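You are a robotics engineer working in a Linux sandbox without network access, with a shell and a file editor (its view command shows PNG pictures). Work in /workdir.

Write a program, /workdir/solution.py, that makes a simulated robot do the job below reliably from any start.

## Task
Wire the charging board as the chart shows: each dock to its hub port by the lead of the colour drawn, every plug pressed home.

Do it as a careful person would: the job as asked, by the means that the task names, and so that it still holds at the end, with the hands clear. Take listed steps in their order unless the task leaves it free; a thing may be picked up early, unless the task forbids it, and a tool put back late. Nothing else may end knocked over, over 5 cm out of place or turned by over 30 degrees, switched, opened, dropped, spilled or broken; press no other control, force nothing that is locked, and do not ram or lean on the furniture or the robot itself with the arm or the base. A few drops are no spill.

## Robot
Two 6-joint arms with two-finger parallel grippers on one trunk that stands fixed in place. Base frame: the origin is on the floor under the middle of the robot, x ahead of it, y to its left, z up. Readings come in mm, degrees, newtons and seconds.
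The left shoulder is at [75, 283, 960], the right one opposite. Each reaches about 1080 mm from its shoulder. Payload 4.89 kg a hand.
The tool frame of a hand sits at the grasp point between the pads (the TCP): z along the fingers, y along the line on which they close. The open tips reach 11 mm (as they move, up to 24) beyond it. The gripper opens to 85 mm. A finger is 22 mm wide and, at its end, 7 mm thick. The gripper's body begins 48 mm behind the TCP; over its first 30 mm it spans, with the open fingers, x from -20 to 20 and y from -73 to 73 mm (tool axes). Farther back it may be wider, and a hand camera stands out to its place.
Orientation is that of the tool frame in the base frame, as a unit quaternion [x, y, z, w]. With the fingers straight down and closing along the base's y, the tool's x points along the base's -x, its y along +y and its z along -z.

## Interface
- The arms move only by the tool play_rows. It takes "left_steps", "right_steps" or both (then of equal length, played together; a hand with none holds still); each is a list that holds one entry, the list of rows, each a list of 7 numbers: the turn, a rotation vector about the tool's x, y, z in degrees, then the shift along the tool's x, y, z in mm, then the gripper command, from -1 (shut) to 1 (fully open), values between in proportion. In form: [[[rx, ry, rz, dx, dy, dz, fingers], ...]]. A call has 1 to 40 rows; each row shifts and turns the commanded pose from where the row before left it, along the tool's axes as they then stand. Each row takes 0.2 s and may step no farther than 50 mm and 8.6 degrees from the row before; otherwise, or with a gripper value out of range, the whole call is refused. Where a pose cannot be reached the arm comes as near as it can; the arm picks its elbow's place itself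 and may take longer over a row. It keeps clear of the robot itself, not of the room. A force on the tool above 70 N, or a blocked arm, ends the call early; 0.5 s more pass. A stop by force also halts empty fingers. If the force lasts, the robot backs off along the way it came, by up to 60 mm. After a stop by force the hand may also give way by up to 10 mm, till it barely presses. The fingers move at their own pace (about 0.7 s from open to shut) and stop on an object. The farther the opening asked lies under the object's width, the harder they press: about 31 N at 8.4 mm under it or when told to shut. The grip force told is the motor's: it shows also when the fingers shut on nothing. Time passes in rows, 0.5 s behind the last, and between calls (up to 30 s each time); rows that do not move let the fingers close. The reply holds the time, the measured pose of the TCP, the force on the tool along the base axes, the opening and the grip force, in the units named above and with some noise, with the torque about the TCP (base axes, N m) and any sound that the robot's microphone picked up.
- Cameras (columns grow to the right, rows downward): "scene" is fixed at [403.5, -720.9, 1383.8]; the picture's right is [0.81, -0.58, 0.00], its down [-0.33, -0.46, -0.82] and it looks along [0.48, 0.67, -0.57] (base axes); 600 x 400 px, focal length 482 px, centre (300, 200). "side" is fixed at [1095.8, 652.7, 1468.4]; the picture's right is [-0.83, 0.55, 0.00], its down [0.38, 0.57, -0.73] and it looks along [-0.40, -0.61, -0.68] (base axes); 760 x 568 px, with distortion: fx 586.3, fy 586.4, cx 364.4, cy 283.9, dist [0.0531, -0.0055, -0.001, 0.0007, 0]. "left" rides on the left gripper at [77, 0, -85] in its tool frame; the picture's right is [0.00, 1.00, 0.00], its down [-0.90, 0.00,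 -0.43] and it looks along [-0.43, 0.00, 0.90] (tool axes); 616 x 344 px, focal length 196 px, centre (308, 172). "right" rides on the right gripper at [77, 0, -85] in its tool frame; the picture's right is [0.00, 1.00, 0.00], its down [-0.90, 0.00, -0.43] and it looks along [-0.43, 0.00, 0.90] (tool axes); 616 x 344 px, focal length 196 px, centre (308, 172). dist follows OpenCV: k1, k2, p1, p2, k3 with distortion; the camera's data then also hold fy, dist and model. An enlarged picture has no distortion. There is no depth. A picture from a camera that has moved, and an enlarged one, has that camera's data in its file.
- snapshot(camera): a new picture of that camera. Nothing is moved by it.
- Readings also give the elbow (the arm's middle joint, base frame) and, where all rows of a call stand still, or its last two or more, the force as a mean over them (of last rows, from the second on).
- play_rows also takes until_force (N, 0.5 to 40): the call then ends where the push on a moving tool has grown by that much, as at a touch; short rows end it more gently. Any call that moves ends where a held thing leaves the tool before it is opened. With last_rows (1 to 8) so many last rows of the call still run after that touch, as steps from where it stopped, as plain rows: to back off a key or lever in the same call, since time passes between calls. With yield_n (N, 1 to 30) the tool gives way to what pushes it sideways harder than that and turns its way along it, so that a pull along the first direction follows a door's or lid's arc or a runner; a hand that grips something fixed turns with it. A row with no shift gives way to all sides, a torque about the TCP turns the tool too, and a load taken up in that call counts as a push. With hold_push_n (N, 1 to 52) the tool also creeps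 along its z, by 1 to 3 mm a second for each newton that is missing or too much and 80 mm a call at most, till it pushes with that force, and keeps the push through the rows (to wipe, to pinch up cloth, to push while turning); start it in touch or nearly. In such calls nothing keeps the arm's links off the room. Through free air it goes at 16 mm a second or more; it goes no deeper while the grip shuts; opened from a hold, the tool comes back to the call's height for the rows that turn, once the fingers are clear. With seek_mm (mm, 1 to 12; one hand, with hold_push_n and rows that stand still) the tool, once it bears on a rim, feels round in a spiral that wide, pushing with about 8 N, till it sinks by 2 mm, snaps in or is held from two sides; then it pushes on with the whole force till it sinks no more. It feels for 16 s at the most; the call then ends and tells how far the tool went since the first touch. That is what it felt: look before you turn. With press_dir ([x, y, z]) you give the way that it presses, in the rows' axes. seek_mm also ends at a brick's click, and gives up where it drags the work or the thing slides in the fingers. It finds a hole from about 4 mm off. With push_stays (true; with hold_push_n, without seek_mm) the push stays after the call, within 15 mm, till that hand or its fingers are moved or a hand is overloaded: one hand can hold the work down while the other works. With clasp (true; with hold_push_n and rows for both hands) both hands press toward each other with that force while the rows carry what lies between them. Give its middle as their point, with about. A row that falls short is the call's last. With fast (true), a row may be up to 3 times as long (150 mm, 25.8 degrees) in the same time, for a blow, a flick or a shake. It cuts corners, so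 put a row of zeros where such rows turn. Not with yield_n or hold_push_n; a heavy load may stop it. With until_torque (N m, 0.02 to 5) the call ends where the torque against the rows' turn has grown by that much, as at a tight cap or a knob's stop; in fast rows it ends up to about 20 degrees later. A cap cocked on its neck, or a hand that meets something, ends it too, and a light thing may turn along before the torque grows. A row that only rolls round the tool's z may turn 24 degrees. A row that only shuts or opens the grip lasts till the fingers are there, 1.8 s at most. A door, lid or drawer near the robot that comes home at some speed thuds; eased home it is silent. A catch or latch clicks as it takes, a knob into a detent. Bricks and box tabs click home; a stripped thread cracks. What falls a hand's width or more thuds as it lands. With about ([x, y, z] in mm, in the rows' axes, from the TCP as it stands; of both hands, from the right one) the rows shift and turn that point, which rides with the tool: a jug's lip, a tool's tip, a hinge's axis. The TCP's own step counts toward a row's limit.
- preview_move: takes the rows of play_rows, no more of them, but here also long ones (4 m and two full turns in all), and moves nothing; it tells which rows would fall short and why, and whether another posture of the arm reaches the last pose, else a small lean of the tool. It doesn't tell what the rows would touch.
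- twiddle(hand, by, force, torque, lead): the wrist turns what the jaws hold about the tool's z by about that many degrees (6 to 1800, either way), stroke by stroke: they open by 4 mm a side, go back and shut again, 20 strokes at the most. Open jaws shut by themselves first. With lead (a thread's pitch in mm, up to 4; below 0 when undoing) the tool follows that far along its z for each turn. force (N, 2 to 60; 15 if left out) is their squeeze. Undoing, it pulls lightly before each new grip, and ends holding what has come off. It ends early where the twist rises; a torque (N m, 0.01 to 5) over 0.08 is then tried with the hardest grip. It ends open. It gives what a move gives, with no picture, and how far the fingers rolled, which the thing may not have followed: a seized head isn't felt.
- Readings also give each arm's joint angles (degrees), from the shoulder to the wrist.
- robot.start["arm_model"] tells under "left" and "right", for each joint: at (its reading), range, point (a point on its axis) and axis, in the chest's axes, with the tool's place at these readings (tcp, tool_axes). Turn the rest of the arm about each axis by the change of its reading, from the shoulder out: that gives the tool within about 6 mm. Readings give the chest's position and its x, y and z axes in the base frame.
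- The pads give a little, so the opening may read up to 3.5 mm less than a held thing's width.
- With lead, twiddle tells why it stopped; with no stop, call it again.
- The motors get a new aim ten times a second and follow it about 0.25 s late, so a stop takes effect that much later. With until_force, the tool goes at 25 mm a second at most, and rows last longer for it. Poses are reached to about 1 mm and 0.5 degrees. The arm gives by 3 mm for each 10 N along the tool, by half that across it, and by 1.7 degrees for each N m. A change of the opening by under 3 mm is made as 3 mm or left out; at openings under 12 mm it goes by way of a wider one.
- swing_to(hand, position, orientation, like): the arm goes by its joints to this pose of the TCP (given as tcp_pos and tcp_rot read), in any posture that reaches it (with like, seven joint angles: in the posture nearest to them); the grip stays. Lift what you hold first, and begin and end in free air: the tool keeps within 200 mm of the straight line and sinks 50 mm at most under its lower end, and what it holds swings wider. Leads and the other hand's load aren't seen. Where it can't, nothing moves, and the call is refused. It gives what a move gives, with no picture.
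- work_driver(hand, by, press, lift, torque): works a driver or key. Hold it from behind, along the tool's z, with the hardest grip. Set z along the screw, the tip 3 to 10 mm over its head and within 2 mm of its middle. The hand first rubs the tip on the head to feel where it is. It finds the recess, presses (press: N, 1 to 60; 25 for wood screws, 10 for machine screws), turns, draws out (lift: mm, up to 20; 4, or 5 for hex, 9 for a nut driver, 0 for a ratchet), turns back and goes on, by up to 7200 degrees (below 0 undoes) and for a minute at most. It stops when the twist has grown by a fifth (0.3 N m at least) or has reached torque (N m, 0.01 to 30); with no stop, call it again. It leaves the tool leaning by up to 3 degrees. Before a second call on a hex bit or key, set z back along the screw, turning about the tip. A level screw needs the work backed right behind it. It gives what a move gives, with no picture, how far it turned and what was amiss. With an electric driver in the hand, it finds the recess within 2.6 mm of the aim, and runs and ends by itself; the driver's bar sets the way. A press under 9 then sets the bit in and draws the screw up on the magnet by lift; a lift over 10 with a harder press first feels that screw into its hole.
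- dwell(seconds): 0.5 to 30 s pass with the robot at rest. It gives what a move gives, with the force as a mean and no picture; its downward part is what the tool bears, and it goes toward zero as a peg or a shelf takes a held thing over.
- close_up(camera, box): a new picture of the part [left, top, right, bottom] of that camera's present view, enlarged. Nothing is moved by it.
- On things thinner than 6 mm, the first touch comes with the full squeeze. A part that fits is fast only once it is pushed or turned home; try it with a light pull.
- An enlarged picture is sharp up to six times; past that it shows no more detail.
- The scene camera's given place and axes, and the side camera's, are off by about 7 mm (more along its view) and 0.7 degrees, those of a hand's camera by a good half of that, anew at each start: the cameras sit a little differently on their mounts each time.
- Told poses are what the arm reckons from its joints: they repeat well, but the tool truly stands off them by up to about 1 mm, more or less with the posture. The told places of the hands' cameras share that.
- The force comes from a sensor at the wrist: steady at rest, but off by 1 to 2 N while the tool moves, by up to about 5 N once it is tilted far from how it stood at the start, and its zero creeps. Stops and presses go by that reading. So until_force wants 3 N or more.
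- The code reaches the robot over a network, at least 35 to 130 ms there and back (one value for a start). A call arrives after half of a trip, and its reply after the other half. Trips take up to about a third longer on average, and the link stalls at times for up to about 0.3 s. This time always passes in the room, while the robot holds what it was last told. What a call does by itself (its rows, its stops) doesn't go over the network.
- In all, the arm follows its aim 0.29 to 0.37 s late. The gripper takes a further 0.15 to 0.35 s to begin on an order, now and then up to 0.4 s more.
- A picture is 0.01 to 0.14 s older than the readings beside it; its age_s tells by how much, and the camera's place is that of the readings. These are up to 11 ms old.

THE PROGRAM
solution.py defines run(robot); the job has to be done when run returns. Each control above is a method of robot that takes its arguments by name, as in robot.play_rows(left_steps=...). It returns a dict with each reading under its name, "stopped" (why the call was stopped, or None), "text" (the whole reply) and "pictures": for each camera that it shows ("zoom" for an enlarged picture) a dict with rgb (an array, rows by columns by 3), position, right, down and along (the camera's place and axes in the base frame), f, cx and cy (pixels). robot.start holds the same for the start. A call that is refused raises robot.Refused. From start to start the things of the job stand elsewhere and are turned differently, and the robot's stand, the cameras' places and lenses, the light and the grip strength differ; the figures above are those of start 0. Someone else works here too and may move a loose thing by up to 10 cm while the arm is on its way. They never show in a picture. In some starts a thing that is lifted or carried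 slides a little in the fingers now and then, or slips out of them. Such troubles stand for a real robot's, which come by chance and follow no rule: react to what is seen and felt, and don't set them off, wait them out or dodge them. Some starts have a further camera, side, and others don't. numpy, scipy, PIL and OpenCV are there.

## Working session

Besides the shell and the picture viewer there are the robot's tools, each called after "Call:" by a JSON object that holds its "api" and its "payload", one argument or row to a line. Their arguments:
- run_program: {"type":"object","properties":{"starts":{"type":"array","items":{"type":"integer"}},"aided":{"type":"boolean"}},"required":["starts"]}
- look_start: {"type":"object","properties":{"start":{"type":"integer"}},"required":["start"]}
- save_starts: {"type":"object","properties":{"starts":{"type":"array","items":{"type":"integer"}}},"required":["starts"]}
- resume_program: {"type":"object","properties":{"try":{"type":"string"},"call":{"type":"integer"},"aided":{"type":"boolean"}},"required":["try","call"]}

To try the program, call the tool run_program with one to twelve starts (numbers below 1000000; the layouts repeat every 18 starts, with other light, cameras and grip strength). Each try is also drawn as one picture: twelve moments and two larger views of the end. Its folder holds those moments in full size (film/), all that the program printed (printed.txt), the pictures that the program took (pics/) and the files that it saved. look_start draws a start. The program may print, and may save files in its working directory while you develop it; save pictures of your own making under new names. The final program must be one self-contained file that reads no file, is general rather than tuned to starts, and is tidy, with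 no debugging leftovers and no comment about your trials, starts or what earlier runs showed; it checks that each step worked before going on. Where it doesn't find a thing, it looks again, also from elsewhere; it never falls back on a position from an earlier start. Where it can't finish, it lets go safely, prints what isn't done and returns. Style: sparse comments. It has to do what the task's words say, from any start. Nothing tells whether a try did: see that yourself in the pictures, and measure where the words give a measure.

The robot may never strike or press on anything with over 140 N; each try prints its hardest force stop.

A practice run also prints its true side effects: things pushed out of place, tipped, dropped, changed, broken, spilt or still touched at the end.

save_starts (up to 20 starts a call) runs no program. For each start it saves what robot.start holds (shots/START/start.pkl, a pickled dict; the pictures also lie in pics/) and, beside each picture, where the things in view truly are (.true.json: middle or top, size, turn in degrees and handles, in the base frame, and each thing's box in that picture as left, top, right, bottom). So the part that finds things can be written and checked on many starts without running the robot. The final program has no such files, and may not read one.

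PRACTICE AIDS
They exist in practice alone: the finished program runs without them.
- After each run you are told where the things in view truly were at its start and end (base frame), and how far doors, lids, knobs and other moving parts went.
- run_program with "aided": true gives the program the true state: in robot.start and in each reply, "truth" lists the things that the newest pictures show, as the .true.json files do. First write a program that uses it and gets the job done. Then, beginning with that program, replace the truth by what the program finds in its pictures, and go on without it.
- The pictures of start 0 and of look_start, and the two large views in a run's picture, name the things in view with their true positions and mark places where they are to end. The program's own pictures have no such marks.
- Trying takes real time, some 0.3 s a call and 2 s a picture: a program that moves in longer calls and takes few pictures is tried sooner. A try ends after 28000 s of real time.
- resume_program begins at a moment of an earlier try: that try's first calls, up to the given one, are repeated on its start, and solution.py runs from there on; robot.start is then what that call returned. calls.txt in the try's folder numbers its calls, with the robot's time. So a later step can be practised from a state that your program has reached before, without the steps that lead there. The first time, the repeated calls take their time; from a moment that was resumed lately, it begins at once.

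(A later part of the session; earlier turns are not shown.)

```bash
cd /workdir && cat dev/p2_cell.py
```

```text
# ---------------------------------------------------------------- arms

# x, y, z, radius of spheres that cover the hand behind the fingers (tool frame)
HAND = np.array([[0, 0, -110, 45], [0, 0, -150, 45], [0, 0, -195, 45], [0, 0, -242, 62],
                 [-41, 0, -100, 26], [83, 0, -100, 22], [55, 0, -112, 18]], float)
# heights of travel over the hub: a hand tied to a lead, an empty hand, a hand with a lead hanging from it
LOW, CLEAR, HIGH = 150, 215, 450
SLACK = 255  # how far apart the two ends of a cord may safely be


def finger_points(opening):
    """Points on the fingers and their linkage (tool frame)."""
    inner = opening / 2
    sections = [(TIP, 11, inner + 7), (TIP - 6, 11, inner + 13), (0, 12, inner + 13), (-14, 13, inner + 15),
                (-20, 14, inner + 32), (-43, 17, inner / 2 + 50), (-68, 19, inner / 6 + 66)]
    return np.array([[x, sign * y, z] for z, half, outer in sections for x in np.linspace(-half, half, 4)
                     for y in np.linspace(inner, outer, 3) for sign in (-1, 1)])


def distance_to(blocks, points):
    x, y, z = points.T[:, :, None]
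    near, far, half, top, slope = blocks.T
    ahead = (near + slope * (z - TABLE) - x) / np.hypot(1, slope)
    out = np.stack([np.maximum(ahead, x - far), np.abs(y) - half, z - top])
    return (norm(np.maximum(out, 0), axis=0) + np.minimum(out.max(0), 0)).min(1)


class Arm:
    def __init__(self, name, start):
        self.name = name
        self.side = 1 if name == "right" else -1
        self.note(start)
        self.aim = self.tool
        self.spread = 85
        self.camera = inv(self.tool) @ View(start["pictures"][name]).told
        self.fix = np.eye(4)
        self.gains = 1
        self.board = None
        self.hold = None

    def note(self, reply):
        rot = Rotation.from_quat(reply[self.name + "_tcp_rot"]).as_matrix()
        self.tool = pose(rot, reply[self.name + "_tcp_pos"])
        self.opening = reply[self.name + "_opening"]

    def spheres(self, tool):
        """Spheres that cover the arm at a tool pose, and by how much that pose passes a joint's range."""
        base = np.array([60, -420 * self.side, 960])
        z = tool[:3, 2]
        wrist = tool[:3, 3] - 242 * z - base
        heading = np.arctan2(wrist[1], wrist[0]) - np.arcsin(self.side * 134 / max(norm(wrist[:2]), 134))
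        out, across = np.array([np.cos(heading), np.sin(heading), 0]), np.array([-np.sin(heading), np.cos(heading), 0])
        w = unit(np.cross(z, across))
        knee = wrist - 100 * w
        reach, height = knee @ out, knee[2]
        bend = np.arccos(np.clip((reach ** 2 + height ** 2 - 425 ** 2 - 392 ** 2) / (2 * 425 * 392), -1, 1))
        lift = np.arctan2(reach, height) - np.arctan2(392 * np.sin(bend), 425 + 392 * np.cos(bend))
        joints = np.degrees([heading, lift, bend, lift + bend + np.arctan2(w[2], w @ out), np.arccos(z @ across),
                             np.arctan2(np.cross(-w, tool[:3, 0]) @ z, -w @ tool[:3, 0])])
        excess = max((JOINT_RANGE[:, 0] - joints).max(), (joints - JOINT_RANGE[:, 1]).max())
        elbow = 425 * (np.sin(lift) * out + np.cos(lift) * Z)
        links = np.vstack([np.linspace(0 * Z, elbow, 5) + 138 * self.side * across,
                           np.linspace(elbow, reach * out + height * Z, 6), knee])
        return np.vstack([np.column_stack([place(tool, HAND[:, :3]), HAND[:, 3]]),
                          np.column_stack([links + base, np.full(len(links), 62)])]), excess

    def reaches(self, tool):
        return self.spheres(tool)[1] <= 0


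class Cell:
    """The two arms, their cameras and what they must keep clear of."""

    def __init__(self, robot):
        self.robot = robot
        self.arms = [Arm(name, robot.start) for name in ("right", "left")]
        self.board = shift([665, 0, 785])
        self.blocks = BLOCKS[:1]
        self.heard = ""
        self.popped = False

    def other(self, arm):
        return self.arms[arm is self.arms[0]]

    def gap(self, tools, opening=None):
        """The least room that arms at these poses have to the furniture and to each other."""
        bodies, gaps = [], []
        for arm, tool in tools.items():
            spheres, excess = arm.spheres(tool)
            if excess > 0:
                gaps.append(-10 - excess)
            fingers = place(tool, finger_points(opening or arm.spread))
            spheres = np.vstack([spheres, np.column_stack([fingers, np.zeros(len(fingers))])])
            gaps.append((distance_to(self.blocks, place(inv(self.board), spheres[:, :3])) - spheres[:, 3]).min())
            bodies.append(spheres)
        for a, b in itertools.combinations(bodies, 2):
            gaps.append((norm(a[:, None, :3] - b[:, :3], axis=2) - a[:, 3:] - b[:, 3]).min() - 15)
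        return min(gaps)

    def span(self, tools):
        """How far apart the ends of the cord in hand are; 0 if one of them is loose."""
        ends = [place(tool @ arm.hold.grip, -21 * X) for arm, tool in tools.items() if arm.hold]
        if len(ends) == 1:
            lead = next(arm.hold.lead for arm in self.arms if arm.hold)
            ends += [place(self.board, end.socket + 33 * Z) for end in lead.ends if end.state != LOOSE]
        return norm(ends[0] - ends[-1]) if ends else 0

    def listen(self, reply):
        self.heard = reply["text"]
        self.popped |= any("heard" in line and "pop" in line for line in self.heard.splitlines())
        return reply

    def play(self, paths, **options):
        """Lead arms through equally long lists of poses; True if the call was stopped."""
        for first in range(0, min(map(len, paths.values())), 40):
            steps = {}
            for arm, path in paths.items():
                rows = []
                for goal in path[first:first + 40]:
                    step = [*rotvec(arm.aim, goal), *(inv(arm.aim) @ goal)[:3, 3], arm.spread / 42.5 - 1]
                    rows.append([float(value) for value in step])
                    arm.aim = goal
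                steps[arm.name + "_steps"] = [rows]
            try:
                reply = self.listen(self.robot.play_rows(**steps, **options))
            except self.robot.Refused as refusal:
                for arm in paths:
                    arm.aim = arm.tool
                raise Setback(f"a move was refused: {refusal}")
            for arm in self.arms:
                arm.note(reply)
                if norm((arm.aim - arm.tool)[:3, 3]) > 5 or (reply["stopped"] and arm in paths):
                    arm.aim = arm.tool
            for arm in self.arms:
                if arm.hold and arm.opening < arm.hold.kind.width - 3.8:
                    arm.hold = None
                    raise Setback("a plug has left the fingers")
            if reply["stopped"]:
                return True
        return False

    @staticmethod
    def paths(stations, step=45, ease=1):
        """Rows through a list of {arm: pose}; the arms set out and arrive together."""
        ways = {arm: [arm.aim] + [station[arm] for station in stations] for arm in stations[0]}
        counts = np.max([[rows_needed(a, b, step) for a, b in zip(way, way[1:])] for way in ways.values()], axis=0)
        return {arm: track(way, counts, ease) for arm, way in ways.items()}

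    def glide(self, arm, *goals, step=45):
        if self.play(self.paths([{arm: goal} for goal in goals], step)):
            raise Setback("the arm was stopped")

    def raised(self, arm, tool, goal, level, lift):
        """The pose from which a hand sets out for, or comes down on, one end of its way."""
        ends = place(inv(self.board), [arm.aim[:3, 3], goal[:3, 3]])
        if level is None and norm(ends[0, :2] - ends[1, :2]) < 25:
            level = -np.inf
        elif level is None:
            over_board = ends[:, 1].min() < 240 and ends[:, 1].max() > -240
            level = 60 if not over_board else LOW if arm.hold else CLEAR
        rise = max(self.board[2, 3] + level - tool[2, 3], 0) + lift
        for inward in range(0, int(0.8 * rise) + 1, 20):
            if arm.reaches(shift([30 - inward, 0, rise]) @ tool):
                break
        return shift([-inward, 0, rise]) @ tool

    def route(self, goals, levels):
        """Free paths to {arm: pose}, by way of higher and wider poses if need be."""
        now = {arm: arm.aim for arm in self.arms}
        first, last = self.gap(now), self.gap({**now, **goals})
        needed = max(min(first, last, 12) - 1, -8)
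        longest = max(self.span(now), np.clip(self.span({**now, **goals}), SLACK, SLACK + 20)) + 5
        for lift, inward, apart in DETOURS:
            stations = [{arm: self.raised(arm, tools[arm], goal, levels.get(arm), lift) for arm, goal in goals.items()}
                        for tools in (now, goals)]
            if inward or apart:
                stations[1:1] = [{arm: shift([-inward, -arm.side * apart, 0])
                                  @ track([stations[0][arm], stations[1][arm]], [4])[quarter] for arm in goals}
                                 for quarter in (0, 2)]
            paths = self.paths(distinct(stations + [goals], now), ease=5 if any(arm.hold for arm in goals) else 1)
            rows = [{**now, **dict(zip(paths, tools))} for tools in zip(*paths.values())]
            if all(self.span(row) < longest and self.gap(row) > min(needed, first - 1 + 2 * i)
                   for i, row in enumerate(rows)):
                return paths
        raise NoWay("no free way for the arms")

    def travel(self, goals, levels=None):
        """Move to {arm: pose}; back to where it began if something holds an arm up."""
        start = {arm: arm.aim for arm in goals}
        paths = self.route(goals, levels or {})
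        guard = {"until_force": 15} if all(arm.hold for arm in self.arms) else {}
        if self.play(paths, **guard):
            rows = [dict(zip(paths, tools)) for tools in zip(*paths.values())]
            reached = np.argmin([sum(norm((tool - arm.tool)[:3, 3]) for arm, tool in row.items()) for row in rows])
            self.play(self.paths(rows[:reached][::-1] + [start]))
            raise Setback("the arm was stopped")

    def lower(self, arm, goal, point, heights):
        """Come down over the goal in stages; returns the sideways error that the point still has."""
        error = np.zeros(3)
        for stage, height in enumerate(heights):
            goal_here = shift(height * Z) @ goal
            self.glide(arm, shift(error + (height - heights[stage - 1]) * Z) @ arm.aim if stage else goal_here, step=15)
            error = np.clip(place(goal_here, point) - place(arm.tool, point), -3, 3) * [1, 1, 0]
        return error

    def push(self, arm, depth, force, nudge=(0, 0, 0)):
        """Go straight down till the force has grown by so much; True if it has."""
        start = shift(nudge) @ arm.aim
        touched = self.play({arm: track([start, shift(-depth * Z) @ start], [int(depth / 3) + 1])}, until_force=force)
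        if touched and norm((start - arm.tool)[:2, 3]) < 3:
            arm.aim = shift((arm.tool - start)[2, 3] * Z) @ start
        return touched

    def grip(self, arm, opening):
        arm.spread = opening
        self.play({arm: [arm.aim]})

    def wait(self, seconds):
        self.listen(self.robot.dwell(seconds=seconds))

    def look(self, arm, point, radius):
        """A picture of what lies within `radius` of the point."""
        local = place(inv(arm.tool @ arm.camera @ arm.fix), point)
        local[2] = max(local[2], 30)
        half = np.array([308, 172]) * np.clip(196 * radius / local[2] / 172, 1 / 6, 1)
        middle = np.clip([308, 172] + 196 * local[:2] / local[2], half, [616, 344] - half)
        box = [int(round(value)) for value in (*(middle - half), *(middle + half))]
        if half[0] > 290:
            picture = self.listen(self.robot.snapshot(camera=arm.name))["pictures"][arm.name]
        else:
            picture = self.listen(self.robot.close_up(camera=arm.name, box=box))["pictures"]["zoom"]
        return View(picture, arm.fix, arm.gains)

    def resting(self, arm):
        return shift([480, -430 * arm.side, 1060]) @ leaning(0, 0)

    def travel_both(self, first, second, levels=None):
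        """Move two arms to their (arm, pose) together, or else with the second one waiting aside."""
        try:
            self.travel(dict([first, second]), levels)
        except NoWay:
            if not second[0].hold:
                self.travel({second[0]: self.resting(second[0])})
            self.travel(dict([first]), levels)
            self.travel(dict([second]), levels)

    def bring(self, arm, goal, level=None):
        """Move one arm, with the other one out of its way unless that holds something."""
        other = self.other(arm)
        if other.hold or np.allclose(other.aim, self.resting(other), atol=5):
            return self.travel({arm: goal}, {arm: level})
        self.travel_both((arm, goal), (other, self.resting(other)), {arm: level})

    def viewpoints(self, arm, point, stances, distance):
        """Those poses, one for each (yaw, lean), from which the camera can be aimed at the point."""
        spot = arm.camera[:3, 3] + distance * unit([-0.33, 0, 0.94])
        tools = [shift(point) @ leaning(*stance) @ shift(-spot) for stance in stances]
        return [tool for tool in tools if self.gap({arm: tool}) > 12]


DETOURS = sorted(itertools.product((0, 70, 150), (0, 60, 120, 190), (0, 130)), key=sum)


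def distinct(stations, start):
    kept = [start]
    for station in stations:
        if any(not np.allclose(goal, kept[-1][arm], atol=1e-3) for arm, goal in station.items()):
            kept.append(station)
    return kept[1:] or stations[-1:]
```

```bash
cd /workdir && sed -n 1,360p dev/p3_job.py
```

```text
# ---------------------------------------------------------------- the job

PATIENCE = 6  # setbacks with one lead before the others get their turn
SLANT = 35
OFFER = 200  # how high over the hub a hanging plug is offered
DROOP = (65, 307)  # how far behind and below the held plug the other one hangs
# yaw, distance and radius of the looks at a hanging plug
HANGING_VIEWS = ((55, 200, 50), (115, 200, 50), (85, 290, 85), (25, 290, 85), (55, 290, 110), (112, 290, 110))
PROBES = ([(0, 0)], [(0, 0), (1.4, 0), (-1.4, 0)], [(0, 1.3), (0, -1.3), (2.8, 0), (-2.8, 0)])

# how far a plug may be from where it is reckoned (plug frame: three shifts, three turns)
LYING = (2, 2, 0.3, 1, 1, 5)
HANGING = (0.3, 4, 4, 6, 3, 4)
PICKED = (2, 1.2, 0.15, 0.5, 2, 0.7)
LEVELLED = (0.3, 1.2, 3, 0.5, 4, 0.7)
SLID = (1, 1.2, 1.5, 0.5, 5, 0.7)
CARRIED = (2.5, 1.5, 3, 0.5, 14, 1)
STANDING = (4, 0.7, 0.2, 3, 3, 4)

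LOOSE, STARTED, HOME = "loose", "started", "home"

Pick = namedtuple("Pick", "cost end slant kind plug offset opening")


class End:
    def __init__(self, kind, socket):
        self.kind, self.socket, self.state = kind, socket, LOOSE
        self.allowance = 1.5  # how proud a plug that is home may look

    def judge(self, proud):
        self.state = HOME if proud < self.allowance else STARTED if proud < self.kind.metal - 2.5 else LOOSE


class Lead:
    def __init__(self, colour, hub, dock):
        self.colour, self.hub, self.dock = colour, hub, dock
        self.ends = (hub, dock)
        self.spot = None
        self.under = set()
        self.picks = []
        self.searches = self.tries = self.setbacks = 0

    @property
    def done(self):
        return all(end.state == HOME for end in self.ends)

    def end_with(self, kind):
        return self.hub if kind == HUB_PLUG else self.dock

    def opposite(self, end):
        return self.dock if end is self.hub else self.hub


class Hold:
    """A plug in the fingers; `kind.width` is what lies between them, `grip` its pose in the tool frame."""

    def __init__(self, lead, end, kind, grip):
        self.lead, self.end, self.kind, self.grip = lead, end, kind, grip
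        self.doubtful = False
        self.offers = 0

    @property
    def tip(self):
        return place(self.grip, (self.kind.length / 2 + self.kind.metal) * X)

    @property
    def slant(self):
        return np.degrees(np.arctan2(self.grip[0, 0], self.grip[2, 0]))

    @property
    def fit_to_press(self):
        front = place(inv(self.grip), [11, 0, TIP])[0]
        rear = place(self.grip, [5 - self.kind.length / 2, 0, 0])
        return (not self.doubtful and (self.kind == self.end.kind or self.end.kind == ROUND_PLUG)
                and 20 < self.slant < (53 if self.end.kind == HUB_PLUG else 44)
                and front < self.kind.length / 2 - 0.5 and rear[2] < TIP + 1 and abs(rear[0]) < 12)


def grasp(kind, slant, lying=False):
    """The tool's pose in the plug frame, with the fingers just behind the front of the body."""
    sin, cos = np.sin(np.radians(slant)), np.cos(np.radians(slant))
    height = 11 * abs(cos) - kind.thick / 2 if lying else 3 - 11 * cos
    edge = np.array([kind.length / 2 - (2.7 if lying else 4) - 11 * sin, 0, height])
    return frame([sin, 0, cos], -Y, edge - TIP * np.array([cos, 0, -sin]))


def rolls(kind, plug):
    """The four ways to call a plug's sides width and thickness."""
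    edgewise = kind._replace(width=kind.thick, thick=kind.width)
    return [(sides, plug @ turn(X, roll)) for sides, roll in ((kind, 0), (kind, 180), (edgewise, 90), (edgewise, 270))]


def straightened(plug, share):
    """The pose turned part of the way toward hanging straight down."""
    return frame((1 - share) * plug[:3, 0] - share * Z, plug[:3, 1], plug[:3, 3])


def unrolled(plug):
    return frame(plug[:3, 0], np.cross(Z, plug[:3, 0]), plug[:3, 3])


def seat(arm, end):
    """The pose of a plug that is home, as the arm reckons it."""
    return arm.board @ shift(end.socket + end.kind.length / 2 * Z) @ frame(-Z, -Y)


class Job(Cell):
    def __init__(self, robot):
        super().__init__(robot)
        self.dock_kinds = {}
        self.leads = []

    # ------------------------------------------------------------ board and chart

    def find_board(self):
        for arm in self.arms:
            board = find_hub(View(self.robot.start["pictures"][arm.name]), self.board[:3, 3])
            if board is not None:
                return board
        for x, y, arm in itertools.product((620, 740, 500), (0, 150), self.arms):
            self.bring(arm, shift([x, -y * arm.side, 1060]) @ leaning(0, 0))
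            board = find_hub(self.look(arm, np.array([x, 0, 785]), 400), np.array([x, -y * arm.side, 785]))
            if board is not None:
                return board
        raise Setback("the board is not in sight")

    def calibrate(self, arm):
        """Find the board as this arm reckons it, and how its camera really sits."""
        board, views, sightings, error = self.board, [], [], np.inf
        for yaw, lean in ((0, 35), (0, -5), (-80 * arm.side, -40), (60 * arm.side, 25)):
            middle = place(board, [45, -25 * arm.side, 0])
            for tool in self.viewpoints(arm, middle, [(yaw, lean), (yaw / 2, lean)], 240)[:1]:
                self.bring(arm, tool)
                views.append(self.look(arm, middle, 135))
                if not sightings:
                    rough = find_hub(views[-1], board[:3, 3], 80)
                    if rough is None:
                        continue
                    board, arm.gains = rough, arm.gains * white_balance(views[-1], rough)
                for reach in (12, 4):
                    seen = [(view, sight_sockets(view, board, reach)) for view in views]
                    if sum(len(found) for _, found in seen) >= 4:
                        sightings = seen
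                        board, arm.fix, error = adjust(sightings, board)
        if error > 0.3 or sum(len(found) >= 3 for _, found in sightings) < 2:
            raise Setback("the sockets don't show clearly")
        arm.board = self.board = board
        self.blocks = BLOCKS
        for _, found in sightings:
            for index, kind, _ in found:
                self.dock_kinds.setdefault(index - len(PORTS), []).append(kind)

    def study_chart(self, arm):
        for x, y, z, lean in ((0, 0, 215, 65), (60, 40, 200, 60), (-60, -40, 240, 60)):
            self.bring(arm, self.board @ shift([x, y, z]) @ leaning(0, lean))
            chart = read_chart(self.look(arm, place(self.board, [380, 0, 90]), 220), arm.board)
            if chart:
                for colour, (port, dock) in chart.items():
                    kind = max((FLAT_PLUG, ROUND_PLUG), key=self.dock_kinds.get(dock, []).count)
                    self.leads.append(Lead(colour, End(HUB_PLUG, PORTS[port]), End(kind, DOCKS[dock])))
                    print(f"chart: {colour} from dock {dock + 1} to port {port + 1}")
                return

    def prepare(self):
        self.board = self.find_board()
        for arm in self.arms * 3:
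            try:
                if arm.board is None:
                    self.calibrate(arm)
                if not self.leads:
                    self.study_chart(arm)
            except Setback as setback:
                print(setback)
        if any(arm.board is None for arm in self.arms):
            raise Setback("the board can't be measured")
        if not self.leads:
            raise Setback("the chart can't be read")

    # ------------------------------------------------------------ finding leads

    def spots(self, view, colour):
        """Where plugs of the colour seem to lie on the table, judged from one picture."""
        level = self.board[2, 3] + TABLE + 4
        pixels = np.moveaxis(np.indices(view.size[::-1])[::-1], 0, -1)
        scale = view.f / ((view.on_level(pixels, level) - view.eye) @ view.pose[:3, 2])
        points = [view.on_level(blob.pixel, level) for blob in thick_blobs(view, colour, scale)]
        local = [place(inv(self.board), point) for point in points]
        return [point for point, (x, y, _) in zip(points, local)
                if -200 < x < (300 if abs(y) < 230 else 420) and abs(y) < 620]

    def nearer(self, point):
        return self.arms[int(point[1] > 0.5 * self.board[1, 3])]

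    def overhead(self, point, distance):
        arm = self.nearer(point)
        stances = [(-90 * arm.side, -20), (-60 * arm.side, -10), (-30 * arm.side, 0), (0, 0), (0, 20)]
        tools = self.viewpoints(arm, point, stances, distance)
        if not tools:
            raise Setback("can't look at that place")
        self.bring(arm, tools[0])
        return arm

    def survey(self):
        """Note where the leads lie beside the board, and which lies under which."""
        for side in (1, -1):
            point = place(self.board, [70, 290 * side, TABLE])
            arm = self.overhead(point, 330)
            view = self.look(arm, point, 190)
            for lead in self.leads:
                spots = [spot for spot in self.spots(view, lead.colour) if self.nearer(spot) is arm]
                if spots:
                    lead.spot = spots[0]
                    lead.under = lying_over(view, lead.colour, view.scale(point))

    def search(self, lead):
        """Look for the lead where it was last seen, then everywhere."""
        places = [place(self.board, [x, y, TABLE])
                  for x, y in itertools.product((-40, 170), (-280, 280, 0, -450, 450))]
        if lead.spot is not None:
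            places = [lead.spot] + sorted(places, key=lambda point: norm(point - lead.spot))
        for point in places:
            try:
                arm = self.overhead(point, 260)
            except Setback:
                continue
            spots = sorted(self.spots(self.look(arm, point, 150), lead.colour), key=lambda spot: norm(spot - point))
            if spots:
                first = spots[lead.searches % len(spots)]
                lead.searches += 1
                lead.spot = np.mean([spot for spot in spots if norm(spot - first) < 70], axis=0)
                return self.overhead(lead.spot, 240) if norm(lead.spot - point) > 70 else arm
        lead.spot = None
        raise Setback(f"the {lead.colour} lead is not in sight")

    # ------------------------------------------------------------ taking plugs

    def lying_grasps(self, arm, lead, seen, top):
        """The ways to take a lying plug; those that were tried before cost more."""
        kind, plug = max(rolls(seen.kind, seen.pose), key=lambda option: option[1][2, 2])
        end, level, flat = lead.end_with(seen.kind), unrolled(plug), abs(plug[2, 1]) < 0.26
        plug = level if flat else plug
        breadth = np.ptp(place(inv(level) @ plug, plug_parts(kind)[0])[:, 1])
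        too_far = not all(hand.reaches(shift(25 * Z) @ seat(hand, its) @ grasp(its.kind, SLANT))
                          for hand, its in ((arm, end), (self.other(arm), lead.opposite(end))))
        base = (3 * (end is lead.dock) + 50 * too_far + 40 * max(0.75 - seen.score, 0)
                + 12 * sum(tried is end for tried, _ in lead.picks))
        for slant, skew, extra in itertools.product((35, 42, 50, 62, 76, 90, 110), (0, -8, 8), (12, 6)):
            offset = turn(Z, skew) @ grasp(kind, slant, lying=True)
            opening = breadth + extra + abs(skew) / 4
            gaps = [self.gap({arm: shift(up * Z) @ level @ offset}, opening) for up in (3, 30, 110)]
            if min(gaps) > 0.7:
                points = place(level @ offset, finger_points(opening))
                low = points[points[:, 2] < max(plug[2, 3], points[:, 2].min()) + 3]
                crowded = sample(top.clutter, top.project(low)[None]).mean()
                if crowded > 0.18:
                    continue
                good = Hold(lead, end, kind, inv(offset)).fit_to_press and (flat or seen.kind == ROUND_PLUG)
                cost = (base + abs(slant - SLANT) / 10 + abs(skew) / 4 + (12 - extra) / 4 + 10 * (not good)
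                        + 60 * crowded + 3 * max(2.5 - gaps[0], 0) + 6 * lead.picks.count((end, slant)))
                yield Pick(cost, end, slant, kind, plug, offset, opening)

    def plan_pick(self, arm, lead):
        top = self.look(arm, lead.spot, 60)
        stances = [(-35 * arm.side, 25), (0, 25), (35 * arm.side, 22), (-90 * arm.side, -58), (0, 42)]
        for tool in self.viewpoints(arm, lead.spot, stances, 210):
            if parallax((tool @ arm.camera)[:3, 3], top.eye, lead.spot) > 26:
                self.bring(arm, tool)
                views = [top, self.look(arm, lead.spot, 55)]
                plugs = find_plugs(views, lead.colour, [end.kind for end in lead.ends], lead.spot, 90)
                picks = [pick for seen in plugs for pick in self.lying_grasps(arm, lead, seen, top)]
                if picks:
                    return min(picks, key=lambda pick: pick.cost)

    def pick_up(self, lead):
        arm = self.search(lead)
        lead.tries += 1
        pick = self.plan_pick(arm, lead) if lead.tries % 3 else None
        if pick is None:
            return self.pinch_cord(lead)
        lead.picks.append((pick.end, pick.slant))
        arm.spread = pick.opening
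        self.bring(arm, shift(25 * Z) @ unrolled(pick.plug) @ pick.offset)
        plug = self.confirm(arm, lead, pick.kind, pick.plug, LYING)
        goal = unrolled(plug) @ pick.offset
        touched = self.push(arm, 16.5, 4, self.lower(arm, goal, TIP * Z, [14]))
        above = (arm.tool - goal)[2, 3]
        if above > 2.5:
            touched = self.push(arm, above + 2.5, 5)
            above = (arm.tool - goal)[2, 3]
        if above > pick.kind.thick / 2:
            self.glide(arm, shift(30 * Z) @ arm.aim)
            raise Setback("the fingers have met something")
        if touched and abs(above) < 2.5:
            plug = shift(above * Z) @ plug
        self.close_on(arm, lead, pick.end, pick.kind, plug, PICKED)
        self.peel(arm)

    def plan_pinch(self, arm, lead):
        """A tool pose around a free stretch of the cord, on the table if possible."""
        view = self.look(arm, lead.spot, 130)
        for level in (TABLE, BLOCKS[1, 3], 0):
            centre = np.append(lead.spot[:2], self.board[2, 3] + level + CORD.thick / 2)
            stretches = free_stretches(view, lead.colour, centre)
            for stretch in sorted(stretches, key=lambda stretch: abs(norm(stretch[:3, 3] - centre) - 70)):
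                for yaw in (0, 180):
                    tool = stretch @ shift((TIP - CORD.thick / 2) * Z) @ leaning(yaw, 0)
                    if abs(angles(tool)[0]) < 110 and 1 < self.gap({arm: shift(3 * Z) @ tool}, 20) < 6:
                        return stretch, tool
        raise Setback(f"no way to take the {lead.colour} lead")

    def pinch_cord(self, lead):
        """Take a lead by its cord, to lay it out anew."""
        arm = self.overhead(lead.spot, 260)
        stretch, goal = self.plan_pinch(arm, lead)
        arm.spread = 20
        self.bring(arm, shift(30 * Z) @ goal)
        self.push(arm, 17, 4, self.lower(arm, goal, TIP * Z, [14]))
        self.grip(arm, 0)
        if not 1.5 < arm.opening < 7:
            self.grip(arm, 24)
            self.glide(arm, shift(40 * Z) @ arm.aim)
            raise Setback(f"the fingers have missed the {lead.colour} cord")
        arm.hold = Hold(lead, lead.hub, CORD, inv(arm.tool) @ stretch)
        self.lay_down(arm)

    def peel(self, arm):
        """Lift the plug back over its own cord, which then slips out of any lead lying across it."""
        other, plug = self.other(arm), inv(self.board) @ arm.tool @ arm.hold.grip
        x, y, side = plug[0, 3], plug[1, 3], np.sign(plug[1, 3])
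        for back, farthest in itertools.product((130, 60, 0), (200, 100, 0)):
            far = place(plug, -back * X)
            way = self.board[:3, :2] @ [np.clip(far[0], -60, farthest) - x,
                                        side * max(side * far[1], min(abs(y), 240)) - y]
            goals = [shift(along * way + up * Z) @ arm.aim for along, up in ((0, 40), (0.45, 110), (1, 200))]
            if all(self.gap({arm: goal, other: other.aim}) > 3 for goal in goals):
                return self.glide(arm, *goals, step=30)

    def confirm(self, arm, lead, kind, plug, play):
        """A last look, from just before the grasp."""
        view = self.look(arm, plug[:3, 3], 32)
        plug, score = refit([view], lead.colour, kind, plug, play)
        if score < 0.45 or facing([view], lead.colour, kind, plug) < -0.3:
            raise Setback(f"the {lead.colour} plug is not where it was")
        return plug

    def close_on(self, arm, lead, end, kind, plug, play):
        opening = arm.spread
        self.grip(arm, 0)
        measured = arm.opening
        grips = [(sides, inv(arm.tool) @ rolled) for sides, rolled in rolls(kind, plug)
                 if abs(measured - sides.width) < 2.2]
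        if not grips:
            self.grip(arm, max(opening, measured + 6))
            self.glide(arm, arm.aim @ shift(-40 * Z))
            raise Setback(f"the fingers have closed to {measured} mm, not on the {lead.colour} plug")
        kind, grip = min(grips, key=lambda option: option[1][1, 1])
        arm.hold = Hold(lead, end, kind, frame(grip[:3, 0] * [1, 0, 1], -Y, grip[:3, 3] * [1, 0, 1]))
        self.check_grip(arm, play)
```

```bash
cd /workdir && sed -n 361,700p dev/p3_job.py; cat dev/p9_debug.py
```

```text
    def check_grip(self, arm, play, views=None):
        """Measure how the plug sits in the fingers; False if the pictures don't show it."""
        hold = arm.hold
        plug = arm.tool @ hold.grip
        views = views or [self.look(arm, plug[:3, 3], 28)]
        plug, score = refit(views, hold.lead.colour, hold.kind, plug, play, arm.tool)
        hold.doubtful = score < 0.35
        if not hold.doubtful:
            hold.grip = inv(arm.tool) @ plug
        return not hold.doubtful

    @property
    def handover(self):
        """Where a hanging plug is offered: over the hub, in easy reach of both arms."""
        return np.array([min(self.board[0, 3] + 20, 700), 0, self.board[2, 3] + OFFER])

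    def hang_pose(self, arm):
        rise = np.radians(arm.hold.slant - SLANT)
        at = self.handover + [0, DROOP[0] * np.cos(rise) * arm.side, DROOP[1] + 30 * np.sin(rise)]
        return shift(at) @ leaning(-90 * arm.side, SLANT - 90) @ shift(-arm.hold.grip[:3, 3])

    def sight_hanging(self, holder):
        """Hold the lead up and look at its loose plug from one side after another."""
        hold, taker, views = holder.hold, self.other(holder), []
        lead, kind = hold.lead, hold.lead.opposite(hold.end).kind
        for yaw, distance, radius in HANGING_VIEWS:
            stances = [((yaw - 12 * (hold.offers - 1)) * taker.side, lean) for lean in (54, 44, 34)]
            for tool in self.viewpoints(taker, self.handover, stances, distance)[:1]:
                if views:
                    self.travel({taker: tool}, {taker: LOW})
                else:
                    self.travel_both((holder, self.hang_pose(holder)), (taker, tool), {holder: HIGH})
                    self.wait(8)
                view = self.look(taker, self.handover, radius)
                plugs = [seen for earlier in views if parallax(earlier.eye, view.eye, self.handover) > 26
                         for seen in find_plugs([earlier, view], lead.colour, [kind], self.handover, 130)]
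                if plugs:
                    return max(plugs, key=lambda seen: seen.score)
                views.append(view)
        raise Setback(f"the loose {lead.colour} plug is not in sight")

    def take_hanging(self, holder):
        lead, taker = holder.hold.lead, self.other(holder)
        end = lead.opposite(holder.hold.end)
        lead.spot = self.handover - (OFFER - TABLE) * Z
        taker.spread = end.kind.width + 26
        holder.hold.offers += 1
        seen = self.sight_hanging(holder)
        options, most = [], min(25 / max(np.degrees(np.arccos(-seen.pose[2, 0])), 1), 1)
        for (kind, plug), upright in itertools.product(rolls(seen.kind, seen.pose), (0, most / 2, most)):
            goal = straightened(plug, upright) @ grasp(kind, SLANT)
            if (kind == end.kind or end.kind == ROUND_PLUG) and self.gap({holder: holder.aim, taker: goal}) > 10:
                options.append((abs(angles(goal)[0] - 65 * taker.side) + 60 * upright, kind, plug, upright))
        if not options:
            raise Setback(f"the loose {lead.colour} plug hangs the wrong way round")
        _, kind, plug, upright = min(options, key=lambda option: option[0])
        offset = grasp(kind, SLANT)
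        self.travel({taker: straightened(plug, upright) @ shift([-20, 0, 25]) @ offset}, {taker: LOW})
        plug = self.confirm(taker, lead, kind, plug, HANGING)
        self.glide(taker, straightened(plug, upright) @ offset, step=12)
        self.close_on(taker, lead, end, kind, plug, LEVELLED)

    def take_standing(self, arm, lead, end):
        """Grip a plug that stands in its socket."""
        arm.spread = end.kind.width + 13
        offset = grasp(end.kind, SLANT)
        self.approach(arm, end, seat(arm, end) @ offset @ shift(-35 * Z))
        proud = self.proudness(self.look(arm, seat(arm, end)[:3, 3], 32), arm, lead, end) or 0
        if proud > end.kind.metal:
            end.state = LOOSE
            raise Setback(f"the {lead.colour} plug is not in its socket")
        plug = shift(max(proud, 0) * Z) @ seat(arm, end)
        self.glide(arm, plug @ offset, step=12)
        self.close_on(arm, lead, end, end.kind, plug, SLID)

    def let_go(self, arm):
        width, arm.hold = arm.hold.kind.width, None
        self.grip(arm, width + 13)
        self.glide(arm, arm.aim @ shift(-90 * Z), step=30)

    def let_hang(self, arm):
        """Give up a grip so that the plug hangs from the other hand."""
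        def station(hand, outward, up, yaw, lean, roll):
            return (shift(self.handover + [0, -outward * hand.side, up])
                    @ leaning(yaw * hand.side, lean, roll * hand.side) @ shift(-hand.hold.grip[:3, 3]))

        keeper = self.other(arm)
        if arm.aim[2, 3] > keeper.aim[2, 3] + 100:
            # the hands pass side by side, or the cord would catch on the rising one
            for hand in (arm, keeper):
                self.travel({hand: station(hand, 100, 170, -15, -10, 25)})
        lean = np.clip(arm.hold.slant, SLANT, 60)
        lowest = station(arm, 0, 25 + abs(arm.hold.slant - lean) / 3, 60, lean, 0)
        self.travel({keeper: self.hang_pose(keeper), arm: lowest})
        self.let_go(arm)

    def lay_down(self, arm):
        """Lay the lead out where there is room beside the board, the hanging plug first."""
        lead = arm.hold.lead
        if all(end.state == LOOSE for end in lead.ends):
            taken = [place(inv(self.board), other.spot) for other in self.leads
                     if other is not lead and not other.done and other.spot is not None]
            lanes = sorted((60, 0, 120, -60, 170), key=lambda x: -min(
                [90] + [abs(x - spot[0]) for spot in taken if spot[1] * arm.side < 0]))
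            for x, yaw in itertools.product(lanes, (90, 65)):
                hand = leaning(-yaw * arm.side, SLANT - 90) @ shift(-arm.hold.grip[:3, 3])
                way = [shift(place(self.board, [x, -out * arm.side, TABLE + up])) @ hand
                       for out, up in ((380, 380), (380, 320), (340, 150), (290, 60))]
                if all(self.gap({arm: tool}) > 10 for tool in way):
                    break
            self.bring(arm, way[0], HIGH)
            self.glide(arm, *way[1:], step=25)
            self.push(arm, self.gap({arm: arm.aim}) - 3, 4)
            lead.spot, lead.searches = place(self.board, [x, -430 * arm.side, TABLE]), 0
        self.let_go(arm)

    # ------------------------------------------------------------ plugging

    def approach(self, arm, end, goal):
        """Go to a socket, with the other hand near enough for the cord and watching from the side."""
        other, point = self.other(arm), place(self.board, end.socket + 20 * Z)
        yaws = (68, 58, 80) if end.kind == HUB_PLUG else (80, 70, 55)
        if not other.hold:
            other.spread = 15
        for tool in self.viewpoints(other, point, [(yaw * other.side, lean) for yaw in yaws for lean in (50, 40)], 325):
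            if self.gap({arm: goal, other: tool}) > min(self.gap({arm: goal}), 15) - 1:
                return self.travel_both((arm, goal), (other, tool))
        raise Setback("no room for both hands")

    def sight_in(self, arm):
        """Measure the held plug against the socket below it, with the cameras of both hands."""
        end, other = arm.hold.end, self.other(arm)
        own = self.look(arm, place(arm.board, end.socket + 28 * Z), 34)
        anchor(own, arm.board, end, 3)
        side = self.look(other, place(other.board, end.socket + 20 * Z), 34)
        side.pose = arm.board @ inv(other.board) @ side.pose
        anchor(side, arm.board, end, 6)
        if not self.check_grip(arm, CARRIED, [own, side]):
            self.check_grip(arm, SLID, [own])

    def plug_in(self, arm):
        hold = arm.hold
        end, home = hold.end, seat(arm, hold.end)
        hover = shift((end.kind.metal + 14) * Z) @ home
        self.approach(arm, end, hover @ inv(hold.grip))
        for probes in PROBES:
            self.glide(arm, hover @ inv(hold.grip), step=15)
            self.sight_in(arm)
            if not hold.fit_to_press:
                break
            for probe in probes:
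                touch = shift([*probe, end.kind.metal]) @ home @ inv(hold.grip)
                self.push(arm, 22, 11, 0.7 * self.lower(arm, touch, hold.tip, [9, 4]))
                entered = place(inv(arm.board) @ arm.tool, hold.tip)[2] < -1.8
                if (entered or probe == (0, 0)) and self.press_home(arm):
                    return self.let_go(arm)
        hold.doubtful = True
        self.glide(arm, shift(30 * Z) @ arm.aim)
        raise Setback(f"the {hold.lead.colour} plug needs a new grip")

    def press_home(self, arm):
        """Press the held plug on; True if it then stands in its socket."""
        hold, start = arm.hold, arm.tool[2, 3]
        for force in (22, 28, 34):
            before = arm.tool[2, 3]
            self.push(arm, 24, force)
            if "snap" in self.heard:
                hold.end.state = HOME
                return True
            if before - arm.tool[2, 3] < 0.8:
                break
        if start - arm.tool[2, 3] > 1.5 or hold.end.state == STARTED:
            proud = self.proudness(self.look(arm, seat(arm, hold.end)[:3, 3], 30), arm, hold.lead, hold.end)
            if proud is not None:
                hold.end.judge(proud)
        return hold.end.state != LOOSE

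    @staticmethod
    def proudness(view, arm, lead, end):
        """How far the plug stands out of its socket: endless if that is empty, None if neither shows."""
        home, front = seat(arm, end), end.kind.length / 2
        plug, score = refit([view], lead.colour, end.kind, home, STANDING, arm.tool if arm.hold else None, front)
        if score > 0.35 and coverage(view, lead.colour, end.kind, plug) > 0.7:
            return front - place(inv(home) @ plug, front * X)[0]
        return np.inf if find_socket(view, arm.board, end.socket, end.kind, 3)[1] > 0.85 else None

    def free_arm(self, end):
        arm = self.nearer(place(self.board, end.socket))
        return self.other(arm) if arm.hold else arm

    def press_again(self, lead, end):
        arm = self.free_arm(end)
        self.take_standing(arm, lead, end)
        if self.press_home(arm):
            self.let_go(arm)
        if end.state != HOME:
            raise Setback(f"the {lead.colour} plug is not home")
        end.allowance = 2.8

    def unplug(self, lead, end):
        """Take a plug out again, so that the other end of its lead can be taken hanging."""
        arm = self.free_arm(end)
        self.take_standing(arm, lead, end)
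        end.state = LOOSE
        lead.setbacks += 1
        self.glide(arm, shift(18 * Z) @ arm.aim, step=5)
        self.check_grip(arm, (4, *SLID[1:]))

    def step(self, lead):
        holders = [arm for arm in self.arms if arm.hold]
        poor = [arm for arm in holders if not arm.hold.fit_to_press]
        started = [end for end in lead.ends if end.state == STARTED]
        home = [end for end in lead.ends if end.state == HOME]
        if len(holders) == 2 and poor:
            self.let_hang(poor[0])
        elif len(holders) == 2:
            self.plug_in(next(arm for arm in holders if arm.hold.end is lead.dock))
        elif started:
            self.press_again(lead, started[0])
        elif home and holders and not poor:
            self.plug_in(holders[0])
        elif home:
            self.unplug(lead, home[0])
        elif holders and holders[0].hold.offers < 3:
            self.take_hanging(holders[0])
        elif holders:
            self.lay_down(holders[0])
        else:
            self.pick_up(lead)

    def wire(self, lead):
        limit = lead.setbacks + PATIENCE
        for _ in range(25):
            if lead.done or lead.setbacks >= limit:
                break
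            try:
                self.step(lead)
            except (Setback, np.linalg.LinAlgError, cv2.error) as setback:
                print(setback)
                lead.setbacks += 1
        self.empty_hands()

    def empty_hands(self):
        for arm in sorted(self.arms, key=lambda arm: arm.aim[2, 3]):
            try:
                if arm.hold and self.other(arm).hold:
                    self.let_hang(arm)
                elif arm.hold:
                    self.lay_down(arm)
            except Setback:
                lower_first = arm.hold and not self.other(arm).hold
                arm.hold = None
                if lower_first:
                    self.push(arm, max((arm.aim - self.board)[2, 3] - TABLE - 30, 1), 4)
                self.grip(arm, 40)

    def inspect(self):
        """Look at every plug that should be home, from elsewhere if it doesn't show."""
        unsure = [(lead, end) for lead in self.leads for end in lead.ends if end.state != LOOSE]
        for stance in ((0, 35), (30, 30), (-30, 30), (0, 15)):
            waiting = sorted(unsure, key=lambda pair: (-pair[1].socket[1] // 90, pair[1].socket[0]))
            while waiting:
                first = waiting[0][1].socket
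                group = [(lead, end) for lead, end in waiting
                         if end.socket[0] == first[0] and norm(end.socket - first) < 100]
                waiting = [pair for pair in waiting if pair not in group]
                point = place(self.board, np.mean([end.socket for _, end in group], axis=0) + 15 * Z)
                arm = self.nearer(point)
                arm.spread = 15
                for tool in self.viewpoints(arm, point, [stance], 330):
                    self.bring(arm, tool)
                    view = self.look(arm, point, 50)
                    for lead, end in group:
                        proud = self.proudness(view, arm, lead, end)
                        if proud is not None:
                            end.judge(proud)
                            unsure.remove((lead, end))
        for _, end in unsure:
            end.state = STARTED

    def wire_all(self):
        """Leads that lie on top go first, then those whose cords will stand lowest."""
        for _ in range(14):
            waiting = {lead.colour: lead for lead in self.leads if not lead.done}
            if not waiting:
                return
            self.wire(min(waiting.values(), key=lambda lead: (
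                lead.setbacks // PATIENCE,
                any(lead.colour not in waiting[colour].under for colour in lead.under & waiting.keys()),
                -norm(lead.hub.socket - lead.dock.socket))))
            if self.popped or all(lead.done for lead in self.leads):
                self.popped = False
                self.inspect()

    def finish(self):
        self.empty_hands()
        try:
            self.travel({arm: self.resting(arm) for arm in self.arms})
        except Setback as setback:
            print(setback)
        for lead in self.leads:
            if not lead.done:
                print(f"not done: the {lead.colour} lead (hub plug {lead.hub.state}, dock plug {lead.dock.state})")
        if not self.leads:
            print("not done: no lead is wired")
        elif all(lead.done for lead in self.leads):
            print("all leads are home")


def run(robot):
    job = Job(robot)
    try:
        job.prepare()
        job.survey()
        job.wire_all()
    except Exception as trouble:
        print("giving up:", trouble)
    job.finish()


# ======================= development wrapper
import pickle, time, traceback, functools
np.set_printoptions(precision=2, suppress=True, linewidth=170)
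class Spy:
    def __init__(s, robot):
        s.r = robot; s.start = robot.start; s.Refused = robot.Refused; s.n = 0; s.t = robot.start['time']; s.truth = {}; s.pics = 0; s.last = robot.start
    def __getattr__(s, name):
        def call(**kw):
            reply = getattr(s.r, name)(**kw)
            s.n += 1; s.t = reply.get('time', s.t)
            if name in ('play_rows', 'dwell'): s.last = reply
            if reply.get('truth') and name in ('snapshot', 'close_up'):
                s.truth = reply['truth']
            for pic in reply.get('pictures', {}).values():
                s.pics += 1
                LOG['pics'].append((s.n, {k: v for k, v in pic.items() if k != 'rgb'}, cv2.imencode('.png', pic['rgb'])[1]))
            for line_ in reply['text'].split('\n'):
                if 'heard' in line_ or 'reach' in line_: say('   ~', line_[:200])
            if reply.get('stopped') and 'as much as was asked' not in reply['stopped']: say('   STOP', reply['stopped'][:200])
            return reply
        return call
LOG = {'pics': [], 'fits': [], 'states': {}}
SPY = None
def say(*a):
    print(f'[{SPY.n} {SPY.t:.0f}s]' if SPY else '', *a)
def six(T):
    return np.concatenate([T[:3, 3], Rotation.from_matrix(T[:3, :3]).as_euler('xyz', degrees=True)])
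def wrap(obj, name, after=None, before=None):
    g = globals() if obj is None else None
    f = g[name] if g else getattr(obj, name)
    def w(*a, **k):
        if before: before(*a, **k)
        r = f(*a, **k)
        if after: after(r, *a, **k)
        return r
    if g: g[name] = w
    else: setattr(obj, name, w)
def truths(colour):
    return [(t['size'][0], t['centre'], t.get('yaw'), t.get('tilt')) for t in (SPY.truth or []) if t['name'] == colour + ' plug']
def mid(kind, plug):
    return place(plug, [(kind.metal - RELIEF) / 2, 0, 0])
def ginfo(h):
    return f'grip {h.grip[:3,3]} slant {h.slant:.1f} front {place(inv(h.grip), [11, 0, TIP])[0]:.1f} fit {h.fit_to_press}'
for n_ in ('pick_up', 'take_hanging', 'plug_in', 'let_hang', 'unplug', 'press_again', 'lay_down', 'pinch_cord'):
    if hasattr(Job, n_):
        wrap(Job, n_, before=lambda s, x, *a, n_=n_, **k: say('==', n_, getattr(x, 'name', ''), getattr(x, 'colour', '') or (x.hold.lead.colour if getattr(x, 'hold', None) else '')))
wrap(Job, 'calibrate', after=lambda r, s, arm: say('calib', arm.name, six(arm.board), six(arm.fix), arm.gains))
wrap(None, 'find_plugs', after=lambda r, views, colour, *a: say('find_plugs', [(p.kind.width, mid(p.kind, p.pose), round(np.degrees(np.arctan2(p.pose[1, 1], p.pose[0, 1]))), p.pose[2, :2], round(float(p.score), 2), round(float(facing(views, colour, p.kind, p.pose)), 2)) for p in r], truths(colour)))
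_fit = refit
def refit(views, colour, kind, guess, play, tool=None, pivot=0):
    r = _fit(views, colour, kind, guess, play, tool, pivot)
    say('  fit', len(views), colour, kind.width, 'moved', six(inv(guess) @ r[0]), 'score %.2f cov %.2f' % (r[1], coverage(views[0], colour, kind, r[0])), *([mid(kind, r[0]), 'tilt %.1f' % np.degrees(np.arccos(-r[0][2, 0])), truths(colour)] if len(views) > 1 else []))
    LOG['fits'].append(dict(n=SPY.n, views=[(v.n, v.pose) for v in views], gains=[v.gains for v in views], colour=colour, kind=tuple(kind), guess=guess, play=play, pivot=pivot, reaches=WIDE, tool=tool, out=r))
    return r
_pr = Job.proudness
def _proud(view, arm, lead, end):
    r = _pr(view, arm, lead, end); say('  proud', lead.colour, end.socket, r and round(float(r), 2)); return r
Job.proudness = staticmethod(_proud)
wrap(Job, 'check_grip', after=lambda r, s, arm, *a: say('  ', arm.name, 'open', arm.opening, SPY.last[arm.name + '_gripper_force'], ginfo(arm.hold)))
def _pushed(r, s, arm, by, force, nudge=0):
    e = (arm.tool - arm.aim)[:3, 3]
    extra = ''
    if arm.hold:
        h = arm.hold
        extra = f'tip {place(inv(arm.board) @ arm.tool @ h.grip, (h.kind.length / 2 + h.kind.metal) * X) - h.end.socket}'
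    say('  push', force, r, 'nudge', nudge, 'tool', arm.tool[:3, 3], 'err', e, 'F', SPY.last[arm.name + '_wrist_force'], extra)
wrap(Cell, 'push', after=_pushed)
_fs = find_socket
def find_socket(view, board, at, kind, reach, grain=0.25):
    r = _fs(view, board, at, kind, reach, grain)
    if grain != 0.25: say('  socket', at, 'off', r[0] - at, 'score %.2f' % r[1])
    return r
wrap(Job, 'survey', after=lambda r, s: say('survey', [(l.colour, l.spot, l.under) for l in s.leads]))
wrap(Job, 'inspect', before=lambda s: say('== inspect'), after=lambda r, s: say('inspected', [(l.colour, l.hub.state, l.dock.state) for l in s.leads]))
_vinit = View.__init__
def _view(s, *a):
    _vinit(s, *a); s.n = SPY.n; s.gains = a[2] if len(a) > 2 else 1
View.__init__ = _view
def dump_state(job):
    def end(e): return (tuple(e.kind), e.socket, e.state)
    return dict(board=job.board, leads=[(l.colour, end(l.hub), end(l.dock), {k: v for k, v in vars(l).items() if k not in ('colour', 'hub', 'dock', 'ends', 'picks')}) for l in job.leads],
                arms=[({k: v for k, v in vars(a).items() if k != 'hold'}, a.hold and (a.hold.lead.colour, a.hold.end is a.hold.lead.dock, tuple(a.hold.kind), a.hold.grip, a.hold.doubtful)) for a in job.arms])
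def load_state(robot, st):
    job = Job.__new__(Job); job.robot = robot; job.board = st['board']; job.blocks = BLOCKS; job.heard = ''; job.popped = False; job.leads = []; job.arms = []
    def end(t):
        e = End(Kind(*t[0]), t[1]); e.state = t[2]; return e
    for c, h, d, rest in st['leads']:
        l = Lead(c, end(h), end(d)); vars(l).update(rest); job.leads.append(l)
    for d, h in st['arms']:
        a = Arm.__new__(Arm); vars(a).update(d); a.hold = None
        if h:
            l = next(l for l in job.leads if l.colour == h[0]); a.hold = Hold(l, l.ends[h[1]], Kind(*h[2]), h[3]); a.hold.doubtful = h[4]
        job.arms.append(a)
    return job
for n_ in ('step', 'inspect'):
    wrap(Job, n_, before=lambda s, *a: LOG['states'].__setitem__(SPY.n, pickle.dumps(dump_state(s))))
def traced(name):
    f = getattr(Job, name)
    def w(*a, **k):
        try: return f(*a, **k)
        except Setback: raise
        except Exception:
            traceback.print_exc(file=__import__('sys').stdout); raise
    setattr(Job, name, w)
for n_ in ('prepare', 'survey', 'step', 'inspect', 'empty_hands'): traced(n_)
wrap(Job, 'plan_pinch', after=lambda r, s, arm, lead: say('  pinch', r[0][:3, 3], 'tool', r[1][:3, 3], angles(r[1])))
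wrap(Job, 'plan_pick', after=lambda r, s, arm, lead: r and say('  pick', 'hub' if r.end is lead.hub else 'dock', 'cost %.1f slant %d open %.1f' % (r.cost, r.slant, r.opening), 'width', r.kind.width, 'roll %.2f' % r.plug[2, 1], 'tool', angles(unrolled(r.plug) @ r.offset)))
_init = Setback.__init__
def _setback(s, *a):
    say('!! setback', *a); _init(s, *a)
    LOG['n'] = LOG.get('n', 0) + 1
    if LOG['n'] == MAXSET + 1: raise RuntimeError('too many setbacks')
MAXSET = 14
Setback.__init__ = _setback
def final_pics(spy):
    spy.close_up(camera='scene', box=[150, 110, 450, 310])
_run = run
def run(robot):
    global SPY
    SPY = Spy(robot)
    t0 = time.process_time()
    import sys, re
    real, sys.stdout = sys.stdout, open('log.txt', 'w', buffering=1)
    try:
        _run(SPY)
    except Exception:
        traceback.print_exc(file=__import__('sys').stdout)
    try: final_pics(SPY)
    except Exception: traceback.print_exc(file=__import__('sys').stdout)
    say('END pics', SPY.pics, 'cpu %.0f' % (time.process_time() - t0))
    pickle.dump(LOG, open('log.pkl', 'wb'))
    sys.stdout.close(); sys.stdout = real
    for l in open('log.txt'):
        if re.search(r'setback|heard: [^s]|STOP|Error|not done|all leads|giving up|END|== (let_hang|unplug|press_again|lay_down|pinch_cord)|reach', l): print(l.rstrip()[:130])
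```

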